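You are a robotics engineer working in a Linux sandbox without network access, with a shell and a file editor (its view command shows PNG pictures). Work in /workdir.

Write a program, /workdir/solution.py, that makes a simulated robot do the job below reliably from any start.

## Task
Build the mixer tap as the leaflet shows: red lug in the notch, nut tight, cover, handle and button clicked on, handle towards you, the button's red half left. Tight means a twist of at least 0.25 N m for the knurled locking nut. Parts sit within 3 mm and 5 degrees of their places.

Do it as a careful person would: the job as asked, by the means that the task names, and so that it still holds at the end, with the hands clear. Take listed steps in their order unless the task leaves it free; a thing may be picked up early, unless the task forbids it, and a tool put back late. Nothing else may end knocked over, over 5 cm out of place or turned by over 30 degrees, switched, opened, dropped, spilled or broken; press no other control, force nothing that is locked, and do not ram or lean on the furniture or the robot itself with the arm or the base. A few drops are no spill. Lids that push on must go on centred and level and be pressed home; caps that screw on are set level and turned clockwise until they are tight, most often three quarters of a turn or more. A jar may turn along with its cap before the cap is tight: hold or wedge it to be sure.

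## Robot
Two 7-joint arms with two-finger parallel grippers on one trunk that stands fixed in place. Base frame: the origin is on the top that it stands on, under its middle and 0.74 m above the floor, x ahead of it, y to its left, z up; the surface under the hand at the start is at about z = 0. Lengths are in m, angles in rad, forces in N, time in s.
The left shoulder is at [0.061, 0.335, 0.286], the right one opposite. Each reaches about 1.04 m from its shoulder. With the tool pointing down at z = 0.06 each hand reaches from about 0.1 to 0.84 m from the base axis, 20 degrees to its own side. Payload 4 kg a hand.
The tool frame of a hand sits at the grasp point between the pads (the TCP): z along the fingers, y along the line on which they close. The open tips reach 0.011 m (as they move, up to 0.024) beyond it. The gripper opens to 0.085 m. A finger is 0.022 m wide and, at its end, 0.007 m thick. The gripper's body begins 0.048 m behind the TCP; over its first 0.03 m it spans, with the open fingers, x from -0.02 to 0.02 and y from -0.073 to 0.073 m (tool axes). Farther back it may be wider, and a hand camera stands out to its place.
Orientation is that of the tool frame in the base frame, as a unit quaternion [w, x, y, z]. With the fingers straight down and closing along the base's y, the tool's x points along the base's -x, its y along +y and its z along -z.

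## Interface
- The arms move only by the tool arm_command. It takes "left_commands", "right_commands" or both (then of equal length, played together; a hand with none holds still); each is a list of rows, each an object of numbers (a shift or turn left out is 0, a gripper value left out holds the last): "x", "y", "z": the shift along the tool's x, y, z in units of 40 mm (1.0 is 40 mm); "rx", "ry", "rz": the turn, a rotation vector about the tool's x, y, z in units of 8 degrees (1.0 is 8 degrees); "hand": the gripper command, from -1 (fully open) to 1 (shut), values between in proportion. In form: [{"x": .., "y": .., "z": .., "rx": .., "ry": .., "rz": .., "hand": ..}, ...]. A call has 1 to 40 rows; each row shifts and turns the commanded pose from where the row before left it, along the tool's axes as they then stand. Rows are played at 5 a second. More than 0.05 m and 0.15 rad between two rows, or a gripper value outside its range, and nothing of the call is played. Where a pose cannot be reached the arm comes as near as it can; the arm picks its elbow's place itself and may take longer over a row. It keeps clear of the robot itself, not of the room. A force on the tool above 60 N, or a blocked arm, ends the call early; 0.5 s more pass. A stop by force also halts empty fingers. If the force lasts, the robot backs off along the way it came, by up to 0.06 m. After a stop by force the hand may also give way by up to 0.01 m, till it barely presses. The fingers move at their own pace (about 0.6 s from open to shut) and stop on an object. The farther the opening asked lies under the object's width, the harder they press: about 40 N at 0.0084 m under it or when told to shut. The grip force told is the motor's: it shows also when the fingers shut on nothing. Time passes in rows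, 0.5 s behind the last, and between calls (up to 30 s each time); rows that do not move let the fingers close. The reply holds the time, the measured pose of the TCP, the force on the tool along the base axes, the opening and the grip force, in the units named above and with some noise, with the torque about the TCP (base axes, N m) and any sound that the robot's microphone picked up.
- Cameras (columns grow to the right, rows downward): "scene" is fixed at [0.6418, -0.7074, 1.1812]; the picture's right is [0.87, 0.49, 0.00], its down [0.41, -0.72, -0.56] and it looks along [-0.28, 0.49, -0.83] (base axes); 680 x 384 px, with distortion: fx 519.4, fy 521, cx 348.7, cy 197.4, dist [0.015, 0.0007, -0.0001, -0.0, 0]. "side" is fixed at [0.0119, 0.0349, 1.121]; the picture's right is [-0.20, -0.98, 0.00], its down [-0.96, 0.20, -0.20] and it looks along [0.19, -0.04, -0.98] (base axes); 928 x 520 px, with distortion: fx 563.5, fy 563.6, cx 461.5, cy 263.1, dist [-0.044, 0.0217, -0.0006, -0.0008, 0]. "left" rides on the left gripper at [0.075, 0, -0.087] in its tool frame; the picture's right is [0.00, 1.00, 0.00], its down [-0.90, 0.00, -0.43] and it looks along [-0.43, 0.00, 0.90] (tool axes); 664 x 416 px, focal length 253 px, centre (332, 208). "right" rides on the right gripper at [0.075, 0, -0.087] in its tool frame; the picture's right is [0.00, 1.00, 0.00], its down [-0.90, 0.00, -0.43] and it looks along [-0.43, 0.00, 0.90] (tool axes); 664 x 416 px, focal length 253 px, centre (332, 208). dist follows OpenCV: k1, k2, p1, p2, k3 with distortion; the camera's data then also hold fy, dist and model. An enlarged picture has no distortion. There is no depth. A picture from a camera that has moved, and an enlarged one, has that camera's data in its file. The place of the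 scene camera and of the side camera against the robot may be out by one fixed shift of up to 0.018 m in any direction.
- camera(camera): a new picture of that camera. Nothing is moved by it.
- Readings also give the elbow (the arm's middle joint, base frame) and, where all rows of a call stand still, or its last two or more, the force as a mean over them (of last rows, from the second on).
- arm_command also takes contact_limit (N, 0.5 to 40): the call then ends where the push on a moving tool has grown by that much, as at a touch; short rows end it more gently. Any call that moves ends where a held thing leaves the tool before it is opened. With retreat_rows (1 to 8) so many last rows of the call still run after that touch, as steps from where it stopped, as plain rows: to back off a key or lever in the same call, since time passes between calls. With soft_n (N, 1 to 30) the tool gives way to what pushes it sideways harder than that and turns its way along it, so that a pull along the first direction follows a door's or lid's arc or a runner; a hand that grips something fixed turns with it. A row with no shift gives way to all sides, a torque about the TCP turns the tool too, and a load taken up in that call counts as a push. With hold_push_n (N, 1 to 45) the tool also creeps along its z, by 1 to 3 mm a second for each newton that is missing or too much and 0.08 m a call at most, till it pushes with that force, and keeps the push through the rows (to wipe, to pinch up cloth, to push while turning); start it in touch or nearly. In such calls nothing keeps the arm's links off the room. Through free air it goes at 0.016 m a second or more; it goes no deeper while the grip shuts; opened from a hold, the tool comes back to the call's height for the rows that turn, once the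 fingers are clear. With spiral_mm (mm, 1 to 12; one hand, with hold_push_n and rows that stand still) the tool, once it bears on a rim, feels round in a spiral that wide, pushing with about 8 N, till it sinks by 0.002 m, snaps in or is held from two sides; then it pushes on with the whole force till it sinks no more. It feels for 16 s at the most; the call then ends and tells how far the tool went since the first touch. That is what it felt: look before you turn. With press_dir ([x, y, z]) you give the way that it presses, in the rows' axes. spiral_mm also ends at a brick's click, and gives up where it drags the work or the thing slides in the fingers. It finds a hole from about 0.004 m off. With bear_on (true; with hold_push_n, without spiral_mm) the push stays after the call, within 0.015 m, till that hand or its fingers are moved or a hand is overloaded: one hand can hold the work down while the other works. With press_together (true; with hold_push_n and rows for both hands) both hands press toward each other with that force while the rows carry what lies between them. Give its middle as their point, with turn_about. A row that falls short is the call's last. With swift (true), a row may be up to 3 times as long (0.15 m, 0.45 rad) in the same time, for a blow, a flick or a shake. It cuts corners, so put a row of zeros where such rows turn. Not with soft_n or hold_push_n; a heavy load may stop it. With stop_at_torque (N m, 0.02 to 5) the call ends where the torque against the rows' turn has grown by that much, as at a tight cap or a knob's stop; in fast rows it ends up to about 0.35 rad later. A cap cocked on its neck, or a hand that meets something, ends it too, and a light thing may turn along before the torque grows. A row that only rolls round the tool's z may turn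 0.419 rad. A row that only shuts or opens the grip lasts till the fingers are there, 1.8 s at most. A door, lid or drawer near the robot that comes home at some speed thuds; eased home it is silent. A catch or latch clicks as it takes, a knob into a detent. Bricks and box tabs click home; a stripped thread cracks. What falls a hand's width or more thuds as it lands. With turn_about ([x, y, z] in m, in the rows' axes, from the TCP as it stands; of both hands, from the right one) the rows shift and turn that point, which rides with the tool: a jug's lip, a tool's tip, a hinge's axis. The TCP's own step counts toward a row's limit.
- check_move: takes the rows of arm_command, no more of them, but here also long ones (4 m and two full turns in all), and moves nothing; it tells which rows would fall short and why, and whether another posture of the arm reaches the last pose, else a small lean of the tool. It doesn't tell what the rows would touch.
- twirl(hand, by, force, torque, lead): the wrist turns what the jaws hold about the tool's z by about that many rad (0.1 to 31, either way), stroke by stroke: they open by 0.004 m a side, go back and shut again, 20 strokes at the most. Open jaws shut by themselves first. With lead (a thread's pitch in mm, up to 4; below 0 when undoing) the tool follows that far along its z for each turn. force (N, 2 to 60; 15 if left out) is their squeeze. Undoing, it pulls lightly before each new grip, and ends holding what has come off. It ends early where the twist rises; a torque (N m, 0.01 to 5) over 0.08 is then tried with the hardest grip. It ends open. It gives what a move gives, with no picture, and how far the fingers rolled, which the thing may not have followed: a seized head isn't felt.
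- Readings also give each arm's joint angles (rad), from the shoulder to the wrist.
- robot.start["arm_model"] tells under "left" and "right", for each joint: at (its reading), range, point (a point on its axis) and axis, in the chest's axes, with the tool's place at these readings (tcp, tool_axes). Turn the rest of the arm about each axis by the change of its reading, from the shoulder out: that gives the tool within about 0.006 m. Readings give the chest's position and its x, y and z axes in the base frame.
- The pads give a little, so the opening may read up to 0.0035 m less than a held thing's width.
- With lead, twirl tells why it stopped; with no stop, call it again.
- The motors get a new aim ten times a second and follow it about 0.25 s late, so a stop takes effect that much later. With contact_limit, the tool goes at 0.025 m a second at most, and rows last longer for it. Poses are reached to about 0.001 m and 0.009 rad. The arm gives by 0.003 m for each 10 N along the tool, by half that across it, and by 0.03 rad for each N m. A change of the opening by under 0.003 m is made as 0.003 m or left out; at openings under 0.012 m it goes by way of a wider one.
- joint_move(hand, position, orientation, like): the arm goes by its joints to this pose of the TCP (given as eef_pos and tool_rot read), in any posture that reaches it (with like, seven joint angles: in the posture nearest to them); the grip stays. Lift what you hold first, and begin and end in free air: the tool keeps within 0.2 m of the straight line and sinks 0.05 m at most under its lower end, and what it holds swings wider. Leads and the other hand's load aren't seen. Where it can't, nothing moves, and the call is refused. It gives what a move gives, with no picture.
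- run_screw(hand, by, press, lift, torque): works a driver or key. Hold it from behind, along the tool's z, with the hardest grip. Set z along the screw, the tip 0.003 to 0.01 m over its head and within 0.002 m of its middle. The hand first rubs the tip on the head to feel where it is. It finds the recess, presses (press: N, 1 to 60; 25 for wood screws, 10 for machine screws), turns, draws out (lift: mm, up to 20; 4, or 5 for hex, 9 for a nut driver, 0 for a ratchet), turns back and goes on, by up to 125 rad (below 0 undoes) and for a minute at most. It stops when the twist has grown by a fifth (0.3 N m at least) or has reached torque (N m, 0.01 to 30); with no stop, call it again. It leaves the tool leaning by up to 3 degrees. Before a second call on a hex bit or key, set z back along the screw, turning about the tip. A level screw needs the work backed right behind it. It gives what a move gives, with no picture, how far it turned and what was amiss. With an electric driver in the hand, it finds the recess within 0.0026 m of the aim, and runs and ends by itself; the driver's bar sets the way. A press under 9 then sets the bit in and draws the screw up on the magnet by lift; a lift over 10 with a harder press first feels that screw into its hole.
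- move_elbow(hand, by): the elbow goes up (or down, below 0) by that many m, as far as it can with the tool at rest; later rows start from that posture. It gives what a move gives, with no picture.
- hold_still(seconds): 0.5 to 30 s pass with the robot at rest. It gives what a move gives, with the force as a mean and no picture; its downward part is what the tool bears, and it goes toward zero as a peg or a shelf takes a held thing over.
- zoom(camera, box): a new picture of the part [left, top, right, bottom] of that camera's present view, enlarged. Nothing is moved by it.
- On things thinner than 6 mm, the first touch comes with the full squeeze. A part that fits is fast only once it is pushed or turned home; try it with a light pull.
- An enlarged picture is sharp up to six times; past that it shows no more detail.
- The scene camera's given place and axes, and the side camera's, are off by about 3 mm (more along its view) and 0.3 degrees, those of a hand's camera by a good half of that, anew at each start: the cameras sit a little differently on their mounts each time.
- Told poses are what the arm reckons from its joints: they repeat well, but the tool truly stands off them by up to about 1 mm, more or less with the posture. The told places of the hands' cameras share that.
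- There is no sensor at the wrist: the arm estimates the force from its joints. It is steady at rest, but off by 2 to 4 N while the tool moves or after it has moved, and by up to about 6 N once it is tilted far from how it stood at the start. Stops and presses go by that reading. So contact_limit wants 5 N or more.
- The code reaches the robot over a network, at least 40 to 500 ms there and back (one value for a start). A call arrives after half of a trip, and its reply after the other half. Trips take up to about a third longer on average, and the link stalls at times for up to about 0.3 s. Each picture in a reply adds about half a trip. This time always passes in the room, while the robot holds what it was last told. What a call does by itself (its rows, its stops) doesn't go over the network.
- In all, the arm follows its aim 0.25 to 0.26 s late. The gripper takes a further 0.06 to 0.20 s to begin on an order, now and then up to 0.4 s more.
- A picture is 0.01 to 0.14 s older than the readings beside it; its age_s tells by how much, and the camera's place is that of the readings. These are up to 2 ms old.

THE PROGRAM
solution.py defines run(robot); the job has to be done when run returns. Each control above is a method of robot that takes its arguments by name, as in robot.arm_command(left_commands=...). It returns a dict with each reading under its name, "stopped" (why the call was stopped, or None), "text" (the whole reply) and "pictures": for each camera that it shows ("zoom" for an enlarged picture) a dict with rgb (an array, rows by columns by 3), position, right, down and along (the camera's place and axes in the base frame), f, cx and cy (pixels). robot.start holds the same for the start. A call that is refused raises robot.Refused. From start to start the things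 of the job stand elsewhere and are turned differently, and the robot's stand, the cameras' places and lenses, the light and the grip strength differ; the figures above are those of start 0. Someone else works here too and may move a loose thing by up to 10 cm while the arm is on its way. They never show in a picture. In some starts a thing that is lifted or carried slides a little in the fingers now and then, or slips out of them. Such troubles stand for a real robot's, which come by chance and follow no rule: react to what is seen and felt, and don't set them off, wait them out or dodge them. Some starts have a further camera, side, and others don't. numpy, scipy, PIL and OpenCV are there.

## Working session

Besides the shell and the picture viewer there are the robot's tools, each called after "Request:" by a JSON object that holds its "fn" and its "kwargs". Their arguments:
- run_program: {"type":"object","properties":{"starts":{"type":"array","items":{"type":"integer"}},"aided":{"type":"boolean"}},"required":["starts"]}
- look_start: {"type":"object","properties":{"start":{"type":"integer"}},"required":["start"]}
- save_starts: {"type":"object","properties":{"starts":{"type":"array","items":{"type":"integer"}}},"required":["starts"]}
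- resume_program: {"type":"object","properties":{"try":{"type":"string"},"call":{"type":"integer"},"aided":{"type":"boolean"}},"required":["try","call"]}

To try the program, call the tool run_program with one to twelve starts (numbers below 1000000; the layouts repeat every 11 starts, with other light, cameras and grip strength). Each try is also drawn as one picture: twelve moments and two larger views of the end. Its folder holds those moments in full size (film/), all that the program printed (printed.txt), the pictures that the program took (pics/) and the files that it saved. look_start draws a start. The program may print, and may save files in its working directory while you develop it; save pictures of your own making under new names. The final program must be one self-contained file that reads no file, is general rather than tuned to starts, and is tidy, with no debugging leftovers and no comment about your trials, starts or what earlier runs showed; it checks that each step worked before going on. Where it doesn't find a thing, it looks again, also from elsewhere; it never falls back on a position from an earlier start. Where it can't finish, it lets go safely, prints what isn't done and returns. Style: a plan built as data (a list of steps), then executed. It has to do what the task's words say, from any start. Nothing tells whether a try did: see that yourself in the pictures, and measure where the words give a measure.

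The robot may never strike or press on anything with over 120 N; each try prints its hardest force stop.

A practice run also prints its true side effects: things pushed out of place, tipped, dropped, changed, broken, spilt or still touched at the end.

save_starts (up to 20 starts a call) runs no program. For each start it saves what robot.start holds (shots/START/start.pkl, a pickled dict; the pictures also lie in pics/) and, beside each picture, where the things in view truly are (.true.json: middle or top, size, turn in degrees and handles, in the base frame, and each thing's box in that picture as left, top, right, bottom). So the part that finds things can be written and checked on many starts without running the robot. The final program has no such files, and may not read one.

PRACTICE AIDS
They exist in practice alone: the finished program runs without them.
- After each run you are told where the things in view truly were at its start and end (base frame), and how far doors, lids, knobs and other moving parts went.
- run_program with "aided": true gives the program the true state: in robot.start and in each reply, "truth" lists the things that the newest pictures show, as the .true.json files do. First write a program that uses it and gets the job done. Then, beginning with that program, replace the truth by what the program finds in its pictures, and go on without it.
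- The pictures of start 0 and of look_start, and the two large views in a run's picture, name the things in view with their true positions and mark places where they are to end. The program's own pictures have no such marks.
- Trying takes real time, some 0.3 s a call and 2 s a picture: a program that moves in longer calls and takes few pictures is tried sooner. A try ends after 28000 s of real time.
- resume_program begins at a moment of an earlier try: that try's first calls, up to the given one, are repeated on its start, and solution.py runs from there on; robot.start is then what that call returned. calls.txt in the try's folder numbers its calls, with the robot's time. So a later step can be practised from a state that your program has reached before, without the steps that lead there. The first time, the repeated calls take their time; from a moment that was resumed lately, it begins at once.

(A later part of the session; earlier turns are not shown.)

Request:
{"fn": "run_program", "kwargs": {"starts": [7], "aided": true}}

```text
start 7: the program ran to its end; ended at 45 s after 36 calls; force stops 0; side effects: none; picture: runs/012_start7/film.png
truly, at the start (base frame, m): base gasket middle [0.404, 0.308, 0.016], turned -118.0 degrees; plinth ring middle [0.132, 0.243, 0.007], turned 76.0 degrees; slide ring middle [0.364, 0.232, 0.016], turned -118.0 degrees; swivel spout middle [-0.072, 0.119, 0.025], turned -33.0 degrees; slide ring middle [0.324, 0.156, 0.016], turned -118.0 degrees; valve cartridge middle [0.446, 0.14, 0.036], turned 169.0 degrees; knurled locking nut middle [0.329, 0.354, 0.008], turned -90.0 degrees; dome cover middle [0.071, -0.191, 0.012], turned -142.0 degrees; tap handle middle [0.238, -0.029, 0.017], turned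 165.0 degrees; hot and cold button middle [0.098, -0.09, 0.006], turned 118.0 degrees; mixer tap leaflet middle [0.424, -0.089, 0.133], turned -136.0 degrees; ring rest middle [0.364, 0.232, 0.007], turned -118.0 degrees
truly, at the end (base frame, m): base gasket middle [0.404, 0.308, 0.016], turned -118.0 degrees; plinth ring middle [0.132, 0.243, 0.007], turned 76.0 degrees; slide ring middle [0.364, 0.232, 0.016], turned -118.0 degrees; swivel spout middle [-0.072, 0.119, 0.025], turned -33.0 degrees; slide ring middle [0.324, 0.156, 0.016], turned -118.0 degrees; valve cartridge middle [0.446, 0.14, 0.036], turned 169.0 degrees; knurled locking nut middle [0.329, 0.354, 0.008], turned -90.0 degrees; dome cover middle [0.071, -0.191, 0.012], turned -142.0 degrees; tap handle middle [0.238, -0.029, 0.017], turned 165.0 degrees; hot and cold button middle [0.098, -0.09, 0.006], turned 118.0 degrees; mixer tap leaflet middle [0.424, -0.089, 0.133], turned -136.0 degrees; ring rest middle [0.364, 0.232, 0.007], turned -118.0 degrees
0 xyz [ 220. -140.  360.] head 180.0 z [0. 0.] 1.01 27 other xyz [432.8 453.7 298.2] head 180.0 z [0.1 0. ] 2.7
1 xyz [ 220. -140.  360.] head 0.0 z [0. 0.] 1.02 27 other xyz [432.8 453.8 298.2] head 180.0 z [0.1 0. ] 14.6
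2 xyz [270. 260. 360.] head 180.0 z [0. 0.] 0.47 27 other xyz [ 220.2 -139.9  360.3] head 0.3 z [-0.2  0.2] 32.2
3 xyz [270. 260. 360.] head 0.0 z [0. 0.] 0.18 27 other xyz [ 220.2 -139.9  360.3] head 0.2 z [-0.2  0.2] 43.4
```

```bash
cd /workdir; ls; ls src dev runs shots; cat build.sh; wc -l src/* dev/*.py
```

```text
build.sh
dev
my
pics
runs
shots
solution.py
src
src_old1
start0
dev:
base0.py
dbg.py
e2.py
e3.py
explore1.py
geo.py
lib.py
mont.py
prof.py
x1.py
x2.py
x3.py
x4.py
x5.py
xlib.py

runs:
002_start11
003_start11
004_start0
005_start0
006_start0
007_start0
008_start0
009_start0
010_start0
011_start0
012_start7

shots:
0
1
10
11
12
13
14
15
16
17
18
19
2
3
4
5
6
7
8
9

src:
10_head.py
15_colour.py
20_vision.py
40_arm.py
50_room.py
60_mover.py
#!/bin/bash
# usage: build.sh files...  -> solution.py
cd /workdir; cat "$@" > solution.py; python3 -m py_compile solution.py && rm -rf __pycache__
   90 src/10_head.py
   54 src/15_colour.py
  184 src/20_vision.py
  183 src/40_arm.py
  115 src/50_room.py
   59 src/60_mover.py
   57 dev/base0.py
   17 dev/dbg.py
   33 dev/e2.py
   20 dev/e3.py
   53 dev/explore1.py
   47 dev/geo.py
    3 dev/lib.py
   18 dev/mont.py
   32 dev/prof.py
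   24 dev/x1.py
   35 dev/x2.py
   73 dev/x3.py
   17 dev/x4.py
   23 dev/x5.py
   74 dev/xlib.py
 1211 total
```

```bash
cd /workdir; cat src/10_head.py src/15_colour.py src/20_vision.py
```

```text
"""Builds the mixer tap of the leaflet with two arms and their hand cameras.

Poses are 4x4 matrices in the base frame. A part's own frame has its origin in the middle of its
underside, z along its axis and x towards its mark: the lug, the spout's nose, the lever, the red half.
"""
from dataclasses import dataclass, field
from functools import cached_property
from itertools import product

import cv2
import numpy as np
from scipy.optimize import least_squares
from scipy.spatial.transform import Rotation

MM = 1e-3
DEG = np.pi / 180
UP = np.array([0.0, 0.0, 1.0])


class Setback(Exception):
    """A move or a check failed; the step may be tried again."""


# ---------------------------------------------------------------- geometry

def frame(position=(0, 0, 0), rotation=np.eye(3)):
    pose = np.eye(4)
    pose[:3, :3], pose[:3, 3] = rotation, position
    return pose


def twist(six):
    """The pose for a shift (first three values) and a rotation vector (last three)."""
    return frame(six[:3], Rotation.from_rotvec(six[3:]).as_matrix())


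def spin(axis, angle):
    """Rotation matrices about axis 0, 1 or 2, for one angle or an array of them."""
    angle = np.asarray(angle, float)
    i, j = (axis + 1) % 3, (axis + 2) % 3
    matrix = np.zeros(angle.shape + (3, 3))
    matrix[..., axis, axis] = 1
    matrix[..., i, i] = matrix[..., j, j] = np.cos(angle)
    matrix[..., j, i], matrix[..., i, j] = np.sin(angle), -np.sin(angle)
    return matrix


def turned(angle, axis=2):
    return frame(rotation=spin(axis, angle))


def raised(pose, height):
    return frame(UP * height) @ pose


def carried(pose, points):
    return np.asarray(points) @ np.swapaxes(pose[..., :3, :3], -1, -2) + pose[..., None, :3, 3]


def unit(vectors):
    return vectors / np.maximum(np.linalg.norm(vectors, axis=-1, keepdims=True), 1e-12)


def wrapped(angle, period=2 * np.pi):
    return (angle + period / 2) % period - period / 2


def heading(pose):
    return np.arctan2(pose[1, 0], pose[0, 0])


def tilt(pose):
    return np.arccos(np.clip(pose[2, 2], -1, 1))


def apart(a, b):
    """Distance and angle between two poses."""
    return np.linalg.norm(a[:3, 3] - b[:3, 3]), Rotation.from_matrix(a[:3, :3].T @ b[:3, :3]).magnitude()


def circle(radius, height=0.0, count=72):
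    angles = np.linspace(0, 2 * np.pi, count, endpoint=False)
    return np.column_stack([radius * np.cos(angles), radius * np.sin(angles), np.full(count, height)])


def hand_down(position, yaw, pitch=0.0, roll=0.0):
    """The tool pointing down, its camera on the side given by yaw; pitch leans the wrist away from that side."""
    return frame(position, spin(2, yaw) @ np.diag([1.0, -1.0, -1.0]) @ spin(1, pitch) @ spin(0, roll))


# ---------------------------------------------------------------- colours

TABLE_COLOUR = np.array([84.0, 100.0, 89.5])


def hues(colours):
    """By how much green outweighs red, and blue (log ratios)."""
    logs = np.log(colours + 4)
    return logs[..., 1] - logs[..., 0], logs[..., 1] - logs[..., 2]


def ramp(values, zero, one):
    return np.clip((values - zero) / (one - zero), 0, 1)


def colour_gain(rgb, otherwise):
    """The gain that gives the green table its standard colour, if enough of it is in the picture."""
    smooth = cv2.GaussianBlur(rgb.astype(np.float32), (0, 0), 1.5)
    a, b = hues(smooth)
    green = (a > 0) & (b > 0) & (a + b > 0.23) & (a + b < 0.6) & (smooth[..., 1] > 45)
    return TABLE_COLOUR / np.median(smooth[green], axis=0) if green.mean() > 0.1 else otherwise


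def table(colours):
    a, b = hues(colours)
    return ramp(np.hypot(np.minimum(a - 0.17, (a - 0.17) / 2), (b - 0.11) / 1.5), 0.11, 0.06) * ramp(b, 0.03, 0.06)


def steel(colours):
    a, b = hues(colours)
    return ramp(np.hypot(a, b / 1.5), 0.25, 0.15) * (1 - table(colours))


def white(colours):
    return steel(colours) * ramp(colours[..., 1], 90, 140)


def black(colours):
    return steel(colours) * ramp(colours[..., 1], 110, 80)


def brass(colours):
    return ramp(hues(colours)[1], 0.2, 0.55)


def red(colours):
    a, b = hues(colours)
    return ramp(-a - np.maximum(b, 0), 0.1, 0.5)


def blue(colours):
    return ramp(-hues(colours)[1], 0.05, 0.3)


# ---------------------------------------------------------------- pictures and edge fitting

ALL, NEAR, FAR = 0, 1, -1


@dataclass(frozen=True)
class Outline:
    """The edges that a thing shows from above, in its own frame and in mm."""
    circles: tuple = ()     # radius, height, the side (seen from the camera) on which it shows
    walls: tuple = ()       # radius, lower and upper height of a cylinder's silhouette
    lines: tuple = ()       # pairs of end points

    def seen_from(self, eye):
        """Points on the edges and their tangents, for a camera at eye."""
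        points, tangents = [], []
        for radius, height, side in self.circles:
            ring = circle(radius * MM, height * MM, int(np.clip(3.5 * radius, 24, 84)))
            ring = ring[side * (unit(ring[:, :2]) @ unit(eye[:2])) >= 0.2 * abs(side)]
            points.append(ring)
            tangents.append(unit(np.cross(UP, ring)))
        lines = [np.array(line) * MM for line in self.lines]
        for radius, low, high in self.walls:
            distance = np.linalg.norm(eye[:2])
            for sign in (-1, 1) if distance > 2 * radius * MM else ():
                angle = np.arctan2(eye[1], eye[0]) + sign * np.arccos(radius * MM / distance)
                x, y = radius * np.cos(angle), radius * np.sin(angle)
                lines.append(np.array([[x, y, low], [x, y, high]]) * MM)
        for start, end in lines:
            count = int(np.clip(np.linalg.norm(end - start) / MM, 4, 30))
            points.append(np.linspace(start, end, count))
            tangents.append(np.tile(unit(end - start), (count, 1)))
        return np.vstack(points), np.vstack(tangents)


class View:
    """An undistorted picture and the pose of the camera that took it."""

    def __init__(self, rgb, pose, f, centre):
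        self.rgb, self.pose, self.f, self.centre = rgb, pose, f, np.array(centre, float)
        self.eye, self.size = pose[:3, 3], np.array(rgb.shape[1::-1])

    @classmethod
    def of(cls, picture, mount, gain):
        axes = Rotation.from_matrix(np.column_stack([picture[key] for key in ("right", "down", "along")]))
        pose = frame(picture["position"], axes.as_matrix()) @ twist(mount)
        return cls((picture["rgb"] * gain).astype(np.float32), pose, picture["f"], (picture["cx"], picture["cy"]))

    @classmethod
    def from_above(cls, views, pixel=MM):
        """Joins pictures from one place into one that looks straight down, where level circles are round."""
        eye = views[0].eye
        half = int(1.3 * eye[2] / pixel)
        whole = cls(np.zeros((2 * half, 2 * half, 3), np.float32), hand_down(eye, 0), eye[2] / pixel, (half, half))
        for view in views:
            warp = view.lens @ view.pose[:3, :3].T @ whole.pose[:3, :3] @ np.linalg.inv(whole.lens)
            cv2.warpPerspective(view.rgb, warp, whole.rgb.shape[:2], whole.rgb,
                                cv2.INTER_LINEAR | cv2.WARP_INVERSE_MAP, cv2.BORDER_TRANSPARENT)
        return whole

    @property
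    def lens(self):
        return np.array([[self.f, 0, self.centre[0]], [0, self.f, self.centre[1]], [0, 0, 1]])

    def project(self, points):
        local = (np.asarray(points) - self.eye) @ self.pose[:3, :3]
        return self.centre + self.f * local[..., :2] / np.maximum(local[..., 2:], 1e-3)

    def ray(self, pixels):
        flat = (np.asarray(pixels, float) - self.centre) / self.f
        return np.concatenate([flat, np.ones(flat.shape[:-1] + (1,))], axis=-1) @ self.pose[:3, :3].T

    def on_level(self, pixels, height):
        rays = self.ray(pixels)
        return self.eye + rays * (height - self.eye[2]) / rays[..., 2:]

    def holds(self, pixels, margin=2):
        return np.all((pixels >= margin) & (pixels < self.size - margin), axis=-1)

    def sample(self, image, pixels):
        flat = np.asarray(pixels, np.float32).reshape(-1, np.shape(pixels)[-2], 2)
        values = cv2.remap(image, flat, None, cv2.INTER_LINEAR)
        return values.reshape(np.shape(pixels)[:-1] + image.shape[2:])

    def colours(self, points):
        return self.sample(self.smooth, self.project(points))

    @cached_property
    def smooth(self):
        return cv2.GaussianBlur(self.rgb, (0, 0), 1.0)

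    @cached_property
    def slopes(self):
        """The colour gradients along the columns and rows, in units of the picture's grain."""
        level = np.sqrt(self.smooth + 8)
        across, down = cv2.Sobel(level, cv2.CV_32F, 1, 0), cv2.Sobel(level, cv2.CV_32F, 0, 1)
        size = np.sqrt((across ** 2 + down ** 2).sum(-1))
        grain = max(np.percentile(size[size > 0], 35), 0.1)
        return across / grain, down / grain

    @cached_property
    def directions(self):
        """Cosine and sine of twice the edge direction, fading to zero where there is no edge."""
        across, down = self.slopes
        xx, yy, xy = (across ** 2).sum(-1), (down ** 2).sum(-1), (across * down).sum(-1)
        return np.dstack([xx - yy, 2 * xy]) / (xx + yy + 16)[..., None]

    def trace(self, outline, pose, blockers=()):
        """The outline's unhidden points in the base frame, their pixels and the normals there."""
        points, tangents = outline.seen_from(np.linalg.solve(pose, np.append(self.eye, 1))[:3])
        points = carried(pose, points)
        pixels = self.project(points)
        along = unit(self.project(points + tangents @ pose[:3, :3].T * 1e-4) - pixels)
        shown = self.holds(pixels)
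        for blocker in blockers:
            hull = cv2.convexHull(self.project(blocker).astype(np.float32))
            shown &= np.array([cv2.pointPolygonTest(hull, tuple(pixel), False) < 0 for pixel in pixels.tolist()])
        return points[shown], pixels[shown], along[shown, ::-1] * [1, -1]

    def nearest_edges(self, pixels, normals, span):
        """For each pixel, the offset along its normal to the likeliest edge, and the trust in it (0 to 1)."""
        steps = np.arange(-span - 0.5, span + 1, 0.5)
        probes = pixels[:, None] + steps[:, None] * normals[:, None]
        across, down = (self.sample(slope, probes) for slope in self.slopes)
        nx, ny = normals[:, None, :1], normals[:, None, 1:]
        strength = np.linalg.norm(across * nx + down * ny, axis=-1)
        sideways = np.linalg.norm(down * nx - across * ny, axis=-1)
        before, middle, after = strength[:, :-2], strength[:, 1:-1], strength[:, 2:]
        trust = (middle >= before) * (middle > after) * middle ** 2 / (middle ** 2 + 4 * sideways[:, 1:-1] ** 2 + 9)
        best = np.arange(len(pixels)), np.argmax(trust * np.exp(-0.5 * (steps[1:-1] / span) ** 2), axis=1)
        bend = np.minimum(before[best] - 2 * middle[best] + after[best], -1e-6)
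        return steps[1:-1][best[1]] + np.clip(0.25 * (before[best] - after[best]) / bend, -0.5, 0.5), trust[best]


def scan(view, outline, guesses, reach, level=True, blockers=()):
    """The guess, shifted by up to reach across the line of sight (or on its level), that best meets the edges."""
    distance = np.linalg.norm(guesses[0][:3, 3] - view.eye)
    span = int(np.ceil(reach * view.f / distance))
    padded = cv2.copyMakeBorder(cv2.GaussianBlur(view.directions, (0, 0), 0.8), *[span + 1] * 4, cv2.BORDER_CONSTANT)
    windows = np.lib.stride_tricks.sliding_window_view(padded[1:, 1:], (2 * span + 1,) * 2, axis=(0, 1))
    best = (-np.inf, guesses[0])
    for guess in guesses:
        points, pixels, normals = view.trace(outline, guess, blockers)
        if len(points) < 10:
            continue
        doubled = np.column_stack([normals[:, 0] ** 2 - normals[:, 1] ** 2, 2 * normals[:, 0] * normals[:, 1]])
        score = np.zeros(windows.shape[3:], np.float32)
        for (column, row), (cosine, sine) in zip(np.round(pixels).astype(int), doubled.tolist()):
            score += cosine * windows[row, column, 0] + sine * windows[row, column, 1]
        _, top, _, where = cv2.minMaxLoc(score / len(points))
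        if top > best[0]:
            middle = points.mean(0)
            pixel = view.project(middle) + np.array(where) - span
            moved = (view.on_level(pixel, middle[2]) if level
                     else view.eye + view.ray(pixel) * ((middle - view.eye) @ view.pose[:3, 2]))
            best = (top, frame(moved - middle) @ guess)
    return best[1]


def refine(views, outline, pose, doubt, blockers=()):
    """Fits the pose to the edges; doubt holds the spread of its shift and turn about the base axes.

    Returns the pose and the share of the outline that lies on an edge.
    """
    stiffness, change = np.diag(1 / np.asarray(doubt, float) ** 2), np.zeros(6)
    for span in (4, 4, 3, 3, 2, 2, 2, 1.5):
        traces = [view.trace(outline, pose, blockers) for view in views]
        if min(len(points) for points, _, _ in traces) < 10:
            return pose, 0.0
        pivot, rows, offsets, trusts = traces[0][0].mean(0), [], [], []
        for view, (points, pixels, normals) in zip(views, traces):
            offset, trust = view.nearest_edges(pixels, normals, span)
            pull = np.stack([((view.project(points + step) - pixels) * normals).sum(-1) / 1e-5
                             for step in np.eye(3) * 1e-5], axis=-1)
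            rows.append(np.hstack([pull, np.cross(points - pivot, pull)]))
            offsets.append(offset)
            trusts.append(trust)
        rows, offsets, trusts = np.vstack(rows), np.hstack(offsets), np.hstack(trusts)
        weighted = rows.T * (trusts / (1 + (3 * offsets / span) ** 2))
        step = np.linalg.solve(weighted @ rows + stiffness, weighted @ offsets - stiffness @ change)
        change += step
        pose = frame(pivot) @ twist(step) @ frame(-pivot) @ pose
    return pose, float(np.mean(trusts * (np.abs(offsets) < 1.2)))
```

```bash
cd /workdir; cat src/40_arm.py src/50_room.py src/60_mover.py
```

```text
# ---------------------------------------------------------------- arms

CAMERA = frame((0.075, 0, -0.087), np.column_stack([(0, 1, 0), (-0.903, 0, -0.4297), (-0.4297, 0, 0.903)]))
CAMERA_F, CAMERA_SIZE = 252.7, np.array([664, 416])
FULL_OPENING = 0.085
SWIVELS = np.array([0.0, 0.45, -0.45, 0.9, -0.9])


def tip_reach(opening):
    """How far the finger tips stand beyond the TCP; they swing forward as they close."""
    return np.sqrt(0.0575 ** 2 - (opening / 2 - 0.0055) ** 2) - 0.033


def balls(places, radius):
    places = np.asarray(places, float)
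    return np.concatenate([places, np.broadcast_to(radius, places.shape[:-1])[..., None]], axis=-1)


def carried_balls(pose, local):
    return balls(carried(pose, local[:, :3]), local[:, 3])


def hand_balls(opening):
    """Balls (x, y, z, radius) in the tool frame that cover the fingers, the camera and the wrist."""
    tip, pad = tip_reach(opening) / MM, opening / 2 / MM
    finger = [(x, pad + 3.5, tip - back, 4) for x in (-7, 0, 7) for back in (4, 13)]
    finger += [(0, pad + 10, tip - 29, 11), (0, pad + 14, tip - 47, 15), (0, 43 + pad / 4, -63, 20), (0, 18, -66, 20)]
    rest = [(0, 0, -100, 40), (0, 0, -140, 46), (0, 0, -195, 46), (0, 0, -250, 48), (0, 0, -310, 55),
            (75, 0, -87, 27), (58, 22, -150, 28), (58, -22, -150, 28)]
    return np.vstack([finger, np.multiply(finger, (1, -1, 1, 1)), rest]) * MM


class Arm:
    """One arm: its kinematics, its moves and its camera."""

    def __init__(self, robot, name, readings):
        self.robot, self.name, self.readings = robot, name, readings
        self.aim, self.mount = self.pose, np.zeros(6)
        self.gain = colour_gain(robot.start["pictures"][name]["rgb"], np.ones(3))
        model = robot.start["arm_model"][name]
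        points, axes = np.array(model["point"] + [model["tcp"]]), unit(np.array(model["axis"]))
        for joint, angle in enumerate(model["at"]):
            undo = Rotation.from_rotvec(-angle * axes[joint])
            points[joint + 1:] = undo.apply(points[joint + 1:] - points[joint]) + points[joint]
            axes[joint + 1:] = axes[joint + 1:] @ undo.as_matrix().T
        self.signs, self.range = np.round(axes.sum(1)), np.array(model["range"])
        self.shoulder = np.append(points[0, :2], points[1, 2]) + readings["chest position"]
        self.lengths = np.diff(points[[1, 3, 5, 7], 2])

    def reading(self, name):
        return np.array(self.readings[f"{self.name}_{name}"], float)

    @property
    def pose(self):
        return frame(self.reading("eef_pos"), Rotation.from_quat(np.roll(self.reading("tool_rot"), -1)).as_matrix())

    @property
    def opening(self):
        return float(self.reading("gripper_width"))

    @property
    def joints(self):
        return self.reading("joint angles")

    def chain(self, joints):
        """Elbow, wrist and tool pose for joint angles."""
        angles, rotation, place, places = joints * self.signs, np.eye(3), self.shoulder, []
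        for link, length in enumerate(self.lengths):
            rotation = rotation @ spin(2, angles[..., 2 * link]) @ spin(1, angles[..., 2 * link + 1])
            place = place + length * rotation[..., 2]
            places.append(place)
        tool = np.zeros(place.shape[:-1] + (4, 4))
        tool[..., :3, :3], tool[..., :3, 3], tool[..., 3, 3] = rotation @ spin(2, angles[..., 6] + np.pi), place, 1
        return places[0], places[1], tool

    def link_balls(self, joints):
        """Balls (x, y, z, radius) along the upper arm and the forearm."""
        elbow, wrist, _ = self.chain(joints)
        places = [self.shoulder + (elbow - self.shoulder) * share for share in (0.4, 0.6, 0.8, 1)]
        places += [elbow + (wrist - elbow) * share for share in (0.25, 0.5, 0.75)]
        return balls(np.stack(places, axis=-2), 0.06)

    def all_balls(self, joints):
        hand = carried_balls(self.chain(joints)[2], hand_balls(self.opening))
        return np.concatenate([self.link_balls(joints), hand], axis=-2)

    def solve(self, poses, swivel):
        """Joint angles for poses at a swivel of the upper arm, and how far they stay from the joints' ends."""
        upper, fore, hand = self.lengths
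        x, y, z = np.moveaxis(poses[..., :3, 3] - hand * poses[..., :3, 2] - self.shoulder, -1, 0)
        bend = np.arccos(np.clip((x * x + y * y + z * z - upper ** 2 - fore ** 2) / (2 * upper * fore), -1, 1))
        out, along = fore * np.sin(bend), upper + fore * np.cos(bend)
        square = x * x + y * y - (out * np.sin(swivel)) ** 2
        ahead = np.sqrt(np.maximum(square, 0))
        pan = wrapped(np.arctan2(y, x) - np.arctan2(out * np.sin(swivel), ahead))
        lift = np.arctan2(ahead, z) - np.arctan2(out * np.cos(swivel), along)
        forearm = spin(2, pan) @ spin(1, lift) @ spin(2, swivel) @ spin(1, bend)
        rest = np.swapaxes(forearm, -1, -2) @ poses[..., :3, :3] @ spin(2, np.pi)
        side = np.where(rest[..., 0, 2] < 0, -1, 1)
        joints = self.signs * np.stack(np.broadcast_arrays(
            pan, lift, swivel, bend, np.arctan2(side * rest[..., 1, 2], side * rest[..., 0, 2]),
            side * np.arccos(np.clip(rest[..., 2, 2], -1, 1)),
            np.arctan2(side * rest[..., 2, 1], -side * rest[..., 2, 0])), axis=-1)
        slack = np.minimum(joints - self.range[:, 0], self.range[:, 1] - joints).min(-1)
        return joints, np.where(square > 0, np.minimum(slack, bend - 0.25), -1)

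    def call(self, control, **arguments):
        reply = getattr(self.robot, control)(**arguments)
        self.readings.update(reply)
        return reply

    def rows(self, goal, step, angle_step=0.14):
        """Rows of arm_command that lead from the present aim straight to the goal."""
        distance, angle = apart(self.aim, goal)
        count = max(1, int(np.ceil(max(distance / step, angle / angle_step))))
        turn = Rotation.from_matrix(self.aim[:3, :3].T @ goal[:3, :3]).as_rotvec() / count
        shift = self.aim[:3, :3].T @ (goal[:3, 3] - self.aim[:3, 3]) / count
        return [dict(zip(("x", "y", "z", "rx", "ry", "rz"),
                         np.append(Rotation.from_rotvec(-row * turn).apply(shift) / 0.04, turn / (8 * DEG)).tolist()))
                for row in range(count)]

    def play(self, rows, **options):
        return self.call("arm_command", **{f"{self.name}_commands": rows}, **options)

    def line(self, goal, step=0.035, **options):
        """Moves straight to the goal; returns why the move stopped early, or None."""
        step = max(step, apart(self.aim, goal)[0] / 39.5)
        stopped = self.play(self.rows(goal, step), **options)["stopped"]
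        distance, angle = apart(self.pose, goal)
        short = not options and (distance > 4 * MM or angle > 2 * DEG)
        self.aim = self.pose if stopped or short else goal
        return stopped or ("the arm fell short" if short else None)

    def check(self, goal):
        """The robot's verdict on the straight way to the goal."""
        return self.robot.check_move(**{f"{self.name}_commands": self.rows(goal, 4, 7)})["text"]

    def settle(self, goal):
        """Goes to the goal and takes out the error that the readings show."""
        self.line(goal)
        for _ in range(3):
            distance, angle = apart(self.pose, goal)
            if distance < 0.35 * MM and angle < 0.35 * DEG:
                break
            self.line(goal @ np.linalg.inv(self.pose) @ self.aim)

    def swing(self, goal, joints):
        """Goes to the goal by the joints; tells whether the robot took the order."""
        quaternion = np.roll(Rotation.from_matrix(goal[:3, :3]).as_quat(), 1)
        try:
            stopped = self.call("joint_move", hand=self.name, position=goal[:3, 3].tolist(),
                                orientation=quaternion.tolist(), like=np.asarray(joints).tolist())["stopped"]
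        except self.robot.Refused:
            return False
        self.aim = self.pose if stopped else goal
        return True

    def set_opening(self, opening):
        self.play([{"hand": float(np.clip(1 - 2 * opening / FULL_OPENING, -1, 1))}])

    def picture(self):
        picture = self.robot.camera(camera=self.name)["pictures"][self.name]
        self.gain = colour_gain(picture["rgb"], self.gain)
        return View.of(picture, self.mount, self.gain)

    def enlarged(self, middle, half):
        middle = np.clip(middle, half, CAMERA_SIZE - half)
        box = np.round(np.append(middle - half, middle + half)).astype(int).tolist()
        return View.of(self.robot.zoom(camera=self.name, box=box)["pictures"]["zoom"], self.mount, self.gain)

    def tiles(self):
        """Enlarged pictures that together cover the view above the fingers' joints."""
        return [self.enlarged(CAMERA_SIZE * middle, CAMERA_SIZE * 0.175)
                for middle in product((0.175, 0.5, 0.825), (0.175, 0.5))]

    def zoom(self, point, radius):
        """An enlarged picture of the ball of this radius around the point."""
        local = np.linalg.solve(self.pose @ CAMERA, np.append(point, 1))[:3]
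        middle = CAMERA_SIZE / 2 + CAMERA_F * local[:2] / local[2]
        half = CAMERA_SIZE / 2 * np.clip(CAMERA_F * radius * np.linalg.norm(local) / local[2] ** 2 / 208, 1 / 6, 1)
        return self.enlarged(middle, half)


# ---------------------------------------------------------------- the room, and routes through it

def pillar(place, radius, low, high):
    """An upright cylinder as x, y, middle height, radius and half height."""
    return [place[0], place[1], (low + high) / 2, radius, (high - low) / 2]


def pillars_of(spheres):
    spheres = np.reshape(spheres, (-1, 4))
    return np.column_stack([spheres, 0.8 * spheres[:, 3]])


MAST = np.array([pillar((0, 0), 0.05, 0, 0.08), pillar((-0.1, 0), 0.07, 0.76, 0.9)]
                + [pillar((x, 0), 0.028, 0.075, 0.11) for x in np.linspace(-0.08, 0.048, 5)]
                + [pillar((-0.266 * (z - 0.1), 0), 0.027, z - 0.02, z + 0.02) for z in np.arange(0.12, 0.74, 0.04)])


def gaps(spheres, pillars):
    """The clearance of each ball from the nearest pillar."""
    nearest = np.full(spheres.shape[:-1], np.inf)
    for x, y, z, radius, half in pillars:
        beside, above = np.hypot(spheres[..., 0] - x, spheres[..., 1] - y) - radius, np.abs(spheres[..., 2] - z) - half
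        outside = np.hypot(np.maximum(beside, 0), np.maximum(above, 0))
        nearest = np.minimum(nearest, outside + np.minimum(np.maximum(beside, above), 0))
    return nearest - spheres[..., 3]


def crowding(spheres, clearances, margin=0.008):
    """A cost for balls that come near something; it is about 1 for each that touches."""
    return (np.maximum(1 - clearances / (margin + 0.5 * spheres[..., 3]), 0) ** 2).sum(-1)


def hindrance(spheres, pillars, margin=0.008):
    clearances = gaps(spheres, pillars)
    return np.where(clearances.min(-1) > -2 * MM, crowding(spheres, clearances, margin), np.inf)


class Room:
    """How high unknown things may stand: wherever a camera saw bare table, its line of sight was free."""
    CELL, CORNER, SHAPE = 5 * MM, np.array([-0.4, -0.85]), (260, 360)
    LEVELS = np.array([0.0, 0.02, 0.04, 0.07, 0.11, 0.16, 0.22])

    def __init__(self):
        self.cells = self.CORNER + self.CELL * np.moveaxis(np.indices(self.SHAPE), 0, -1)
        self.free = np.zeros(self.LEVELS.shape + self.SHAPE, bool)
        self.distances = np.zeros(self.free.shape, np.float32)

    def add(self, view):
        bare = cv2.morphologyEx((table(view.smooth) > 0.5).astype(np.uint8), cv2.MORPH_OPEN, np.ones((3, 3)))
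        for index, level in enumerate(self.LEVELS):
            self.free[index:] |= view.sample(bare, view.project(balls(self.cells, level))) > 0

    def leave_out(self, pillars):
        """Works out the distances to unknown things, which are all but these."""
        known = np.zeros(self.SHAPE, np.uint8)
        for x, y, _, radius, _ in pillars:
            cv2.circle(known, self.cell(np.array([x, y]))[::-1].tolist(), int(radius / self.CELL) + 3, 1, -1)
        for index, free in enumerate(self.free):
            self.distances[index] = self.CELL * cv2.distanceTransform(known | free, cv2.DIST_L2, 3)

    def cell(self, places):
        return np.clip(np.round((places[..., :2] - self.CORNER) / self.CELL).astype(int), 0, np.array(self.SHAPE) - 1)

    def gaps(self, spheres):
        cell = self.cell(spheres)
        level = np.maximum(np.searchsorted(self.LEVELS, spheres[..., 2] - 0.7 * spheres[..., 3]) - 1, 0)
        return self.distances[level, cell[..., 0], cell[..., 1]] - spheres[..., 3]

    def doubt(self, spheres):
        """A cost for balls in or near space that was never seen to be free; high up, only walls can be there."""
        near = np.clip(1 - self.gaps(spheres) / (0.008 + 0.5 * spheres[..., 3]), 0, 2) ** 2
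        return (near * np.where(spheres[..., 2] > 0.28, 0.03, 0.25)).sum(-1)


@dataclass
class Route:
    """Tool poses that one arm can pass through in straight lines, and its joint angles there."""
    arm: Arm
    poses: np.ndarray
    joints: np.ndarray
    cost: float
    choice: int


def routes(arm, poses, hand, pillars, room, bias=0.0):
    """Rates choices of pose sequences (choices by poses by 4 by 4); returns the feasible ones, best first."""
    joints, slack = (np.stack(values) for values in zip(*(arm.solve(poses, swivel) for swivel in SWIVELS)))
    feasible = (slack.min(-1) > 0.04) & (np.abs(np.diff(joints, axis=2)).max((2, 3), initial=0) < 2)
    cost = np.where(feasible, 4 * np.maximum(0.35 - slack.min(-1), 0) + 0.8 * SWIVELS[:, None] ** 2 + bias, np.inf)
    cost += 0.06 * np.abs(joints[:, :, 0] - arm.joints).max(-1)
    cost[feasible] += hindrance(arm.link_balls(joints[feasible]), pillars).max(-1, initial=0)
    swivels, cost = cost.argmin(0), cost.min(0)
    feasible = np.isfinite(cost)
    spheres = carried_balls(poses[feasible], hand)
    cost[feasible] += (hindrance(spheres, pillars) + room.doubt(spheres)).max(-1, initial=0)
    return [Route(arm, poses[choice], joints[swivels[choice], choice], cost[choice], choice)
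            for choice in np.argsort(cost) if np.isfinite(cost[choice])]


def grid(*values):
    """Every combination of the values, one array for each."""
    return [axis.ravel() for axis in np.meshgrid(*values, indexing="ij")]


def hands_down(places, yaws, pitches=0.0):
    places, yaws, pitches = np.broadcast_arrays(places, np.asarray(yaws)[..., None], np.asarray(pitches)[..., None])
    return np.array([hand_down(*each) for each in zip(places, yaws[:, 0], pitches[:, 0])])


def at_least(poses, height):
    lifted = np.array(poses)
    lifted[..., 2, 3] = np.maximum(lifted[..., 2, 3], height)
    return lifted


# ---------------------------------------------------------------- moving about

CARRY_HEIGHT, PARK_HEIGHT = 0.29, 0.37
YAWS = np.arange(0, 360, 15) * DEG


class Mover:
    """Takes either arm to a place, with the other one out of its way."""

    def __init__(self, robot):
        self.robot, readings = robot, dict(robot.start)
        self.arms = [Arm(robot, name, readings) for name in ("left", "right")]
        self.room = Room()
        self.frame_parts = np.vstack([MAST] + [
            [pillar(arm.shoulder, 0.05, 0, 0.2), pillar(arm.shoulder, 0.065, 0.2, 0.34),
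             pillar(arm.shoulder - [0.025, 0, 0], 0.04, 0, 0.12)] for arm in self.arms])
        for arm in self.arms:
            self.room.add(View.of(robot.start["pictures"][arm.name], arm.mount, arm.gain))
        self.room.leave_out(self.frame_parts)

    def other(self, arm):
        return self.arms[arm is self.arms[0]]

    def rise(self, arm, height=CARRY_HEIGHT):
        if arm.aim[2, 3] < height - 0.005:
            arm.line(at_least(arm.aim, height), step=0.025)

    def make_way(self, arm, joints):
        """Parks the other arm if it is near this one at any of these joint angles."""
        idle, busy = self.other(arm), pillars_of(arm.all_balls(joints)[:, np.r_[:7, -8:0]])
        if gaps(idle.all_balls(idle.joints), busy).min() > 0.05:
            return
        self.rise(idle)
        radius, azimuth, turn = grid((0.17, 0.23, 0.3), np.arange(-120, 121, 20) * DEG, YAWS[::3])
        places = idle.shoulder * [1, 1, 0] + np.column_stack([radius * np.cos(azimuth), radius * np.sin(azimuth),
                                                              np.full(len(radius), PARK_HEIGHT)])
        poses, hand = hands_down(places, azimuth + turn)[:, None], hand_balls(idle.opening)
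        nearness = hindrance(carried_balls(poses[:, 0], hand), busy, margin=0.1)
        for route in routes(idle, poses, hand, np.vstack([self.frame_parts, busy]), self.room, nearness)[:12]:
            if idle.swing(route.poses[0], route.joints[0]):
                return

    def go(self, route, goal=None):
        """Brings the arm to the route's first pose, which is high enough to swing to; tells whether it is there."""
        arm = route.arm
        self.rise(arm)
        self.make_way(arm, np.vstack([np.linspace(arm.joints, route.joints[0], 6)[1:], route.joints[1:]]))
        if "no clear posture" in arm.check(route.poses[-1]):
            return False
        return arm.swing(route.poses[0], route.joints[0]) and apart(arm.pose, route.poses[0])[0] < 0.005

    def take(self, choices):
        """Follows the first of the routes that the robot accepts up to its first pose."""
        for route in sorted(choices, key=lambda choice: choice.cost)[:15]:
            if self.go(route):
                return route
        raise Setback("no way there is clear")
```

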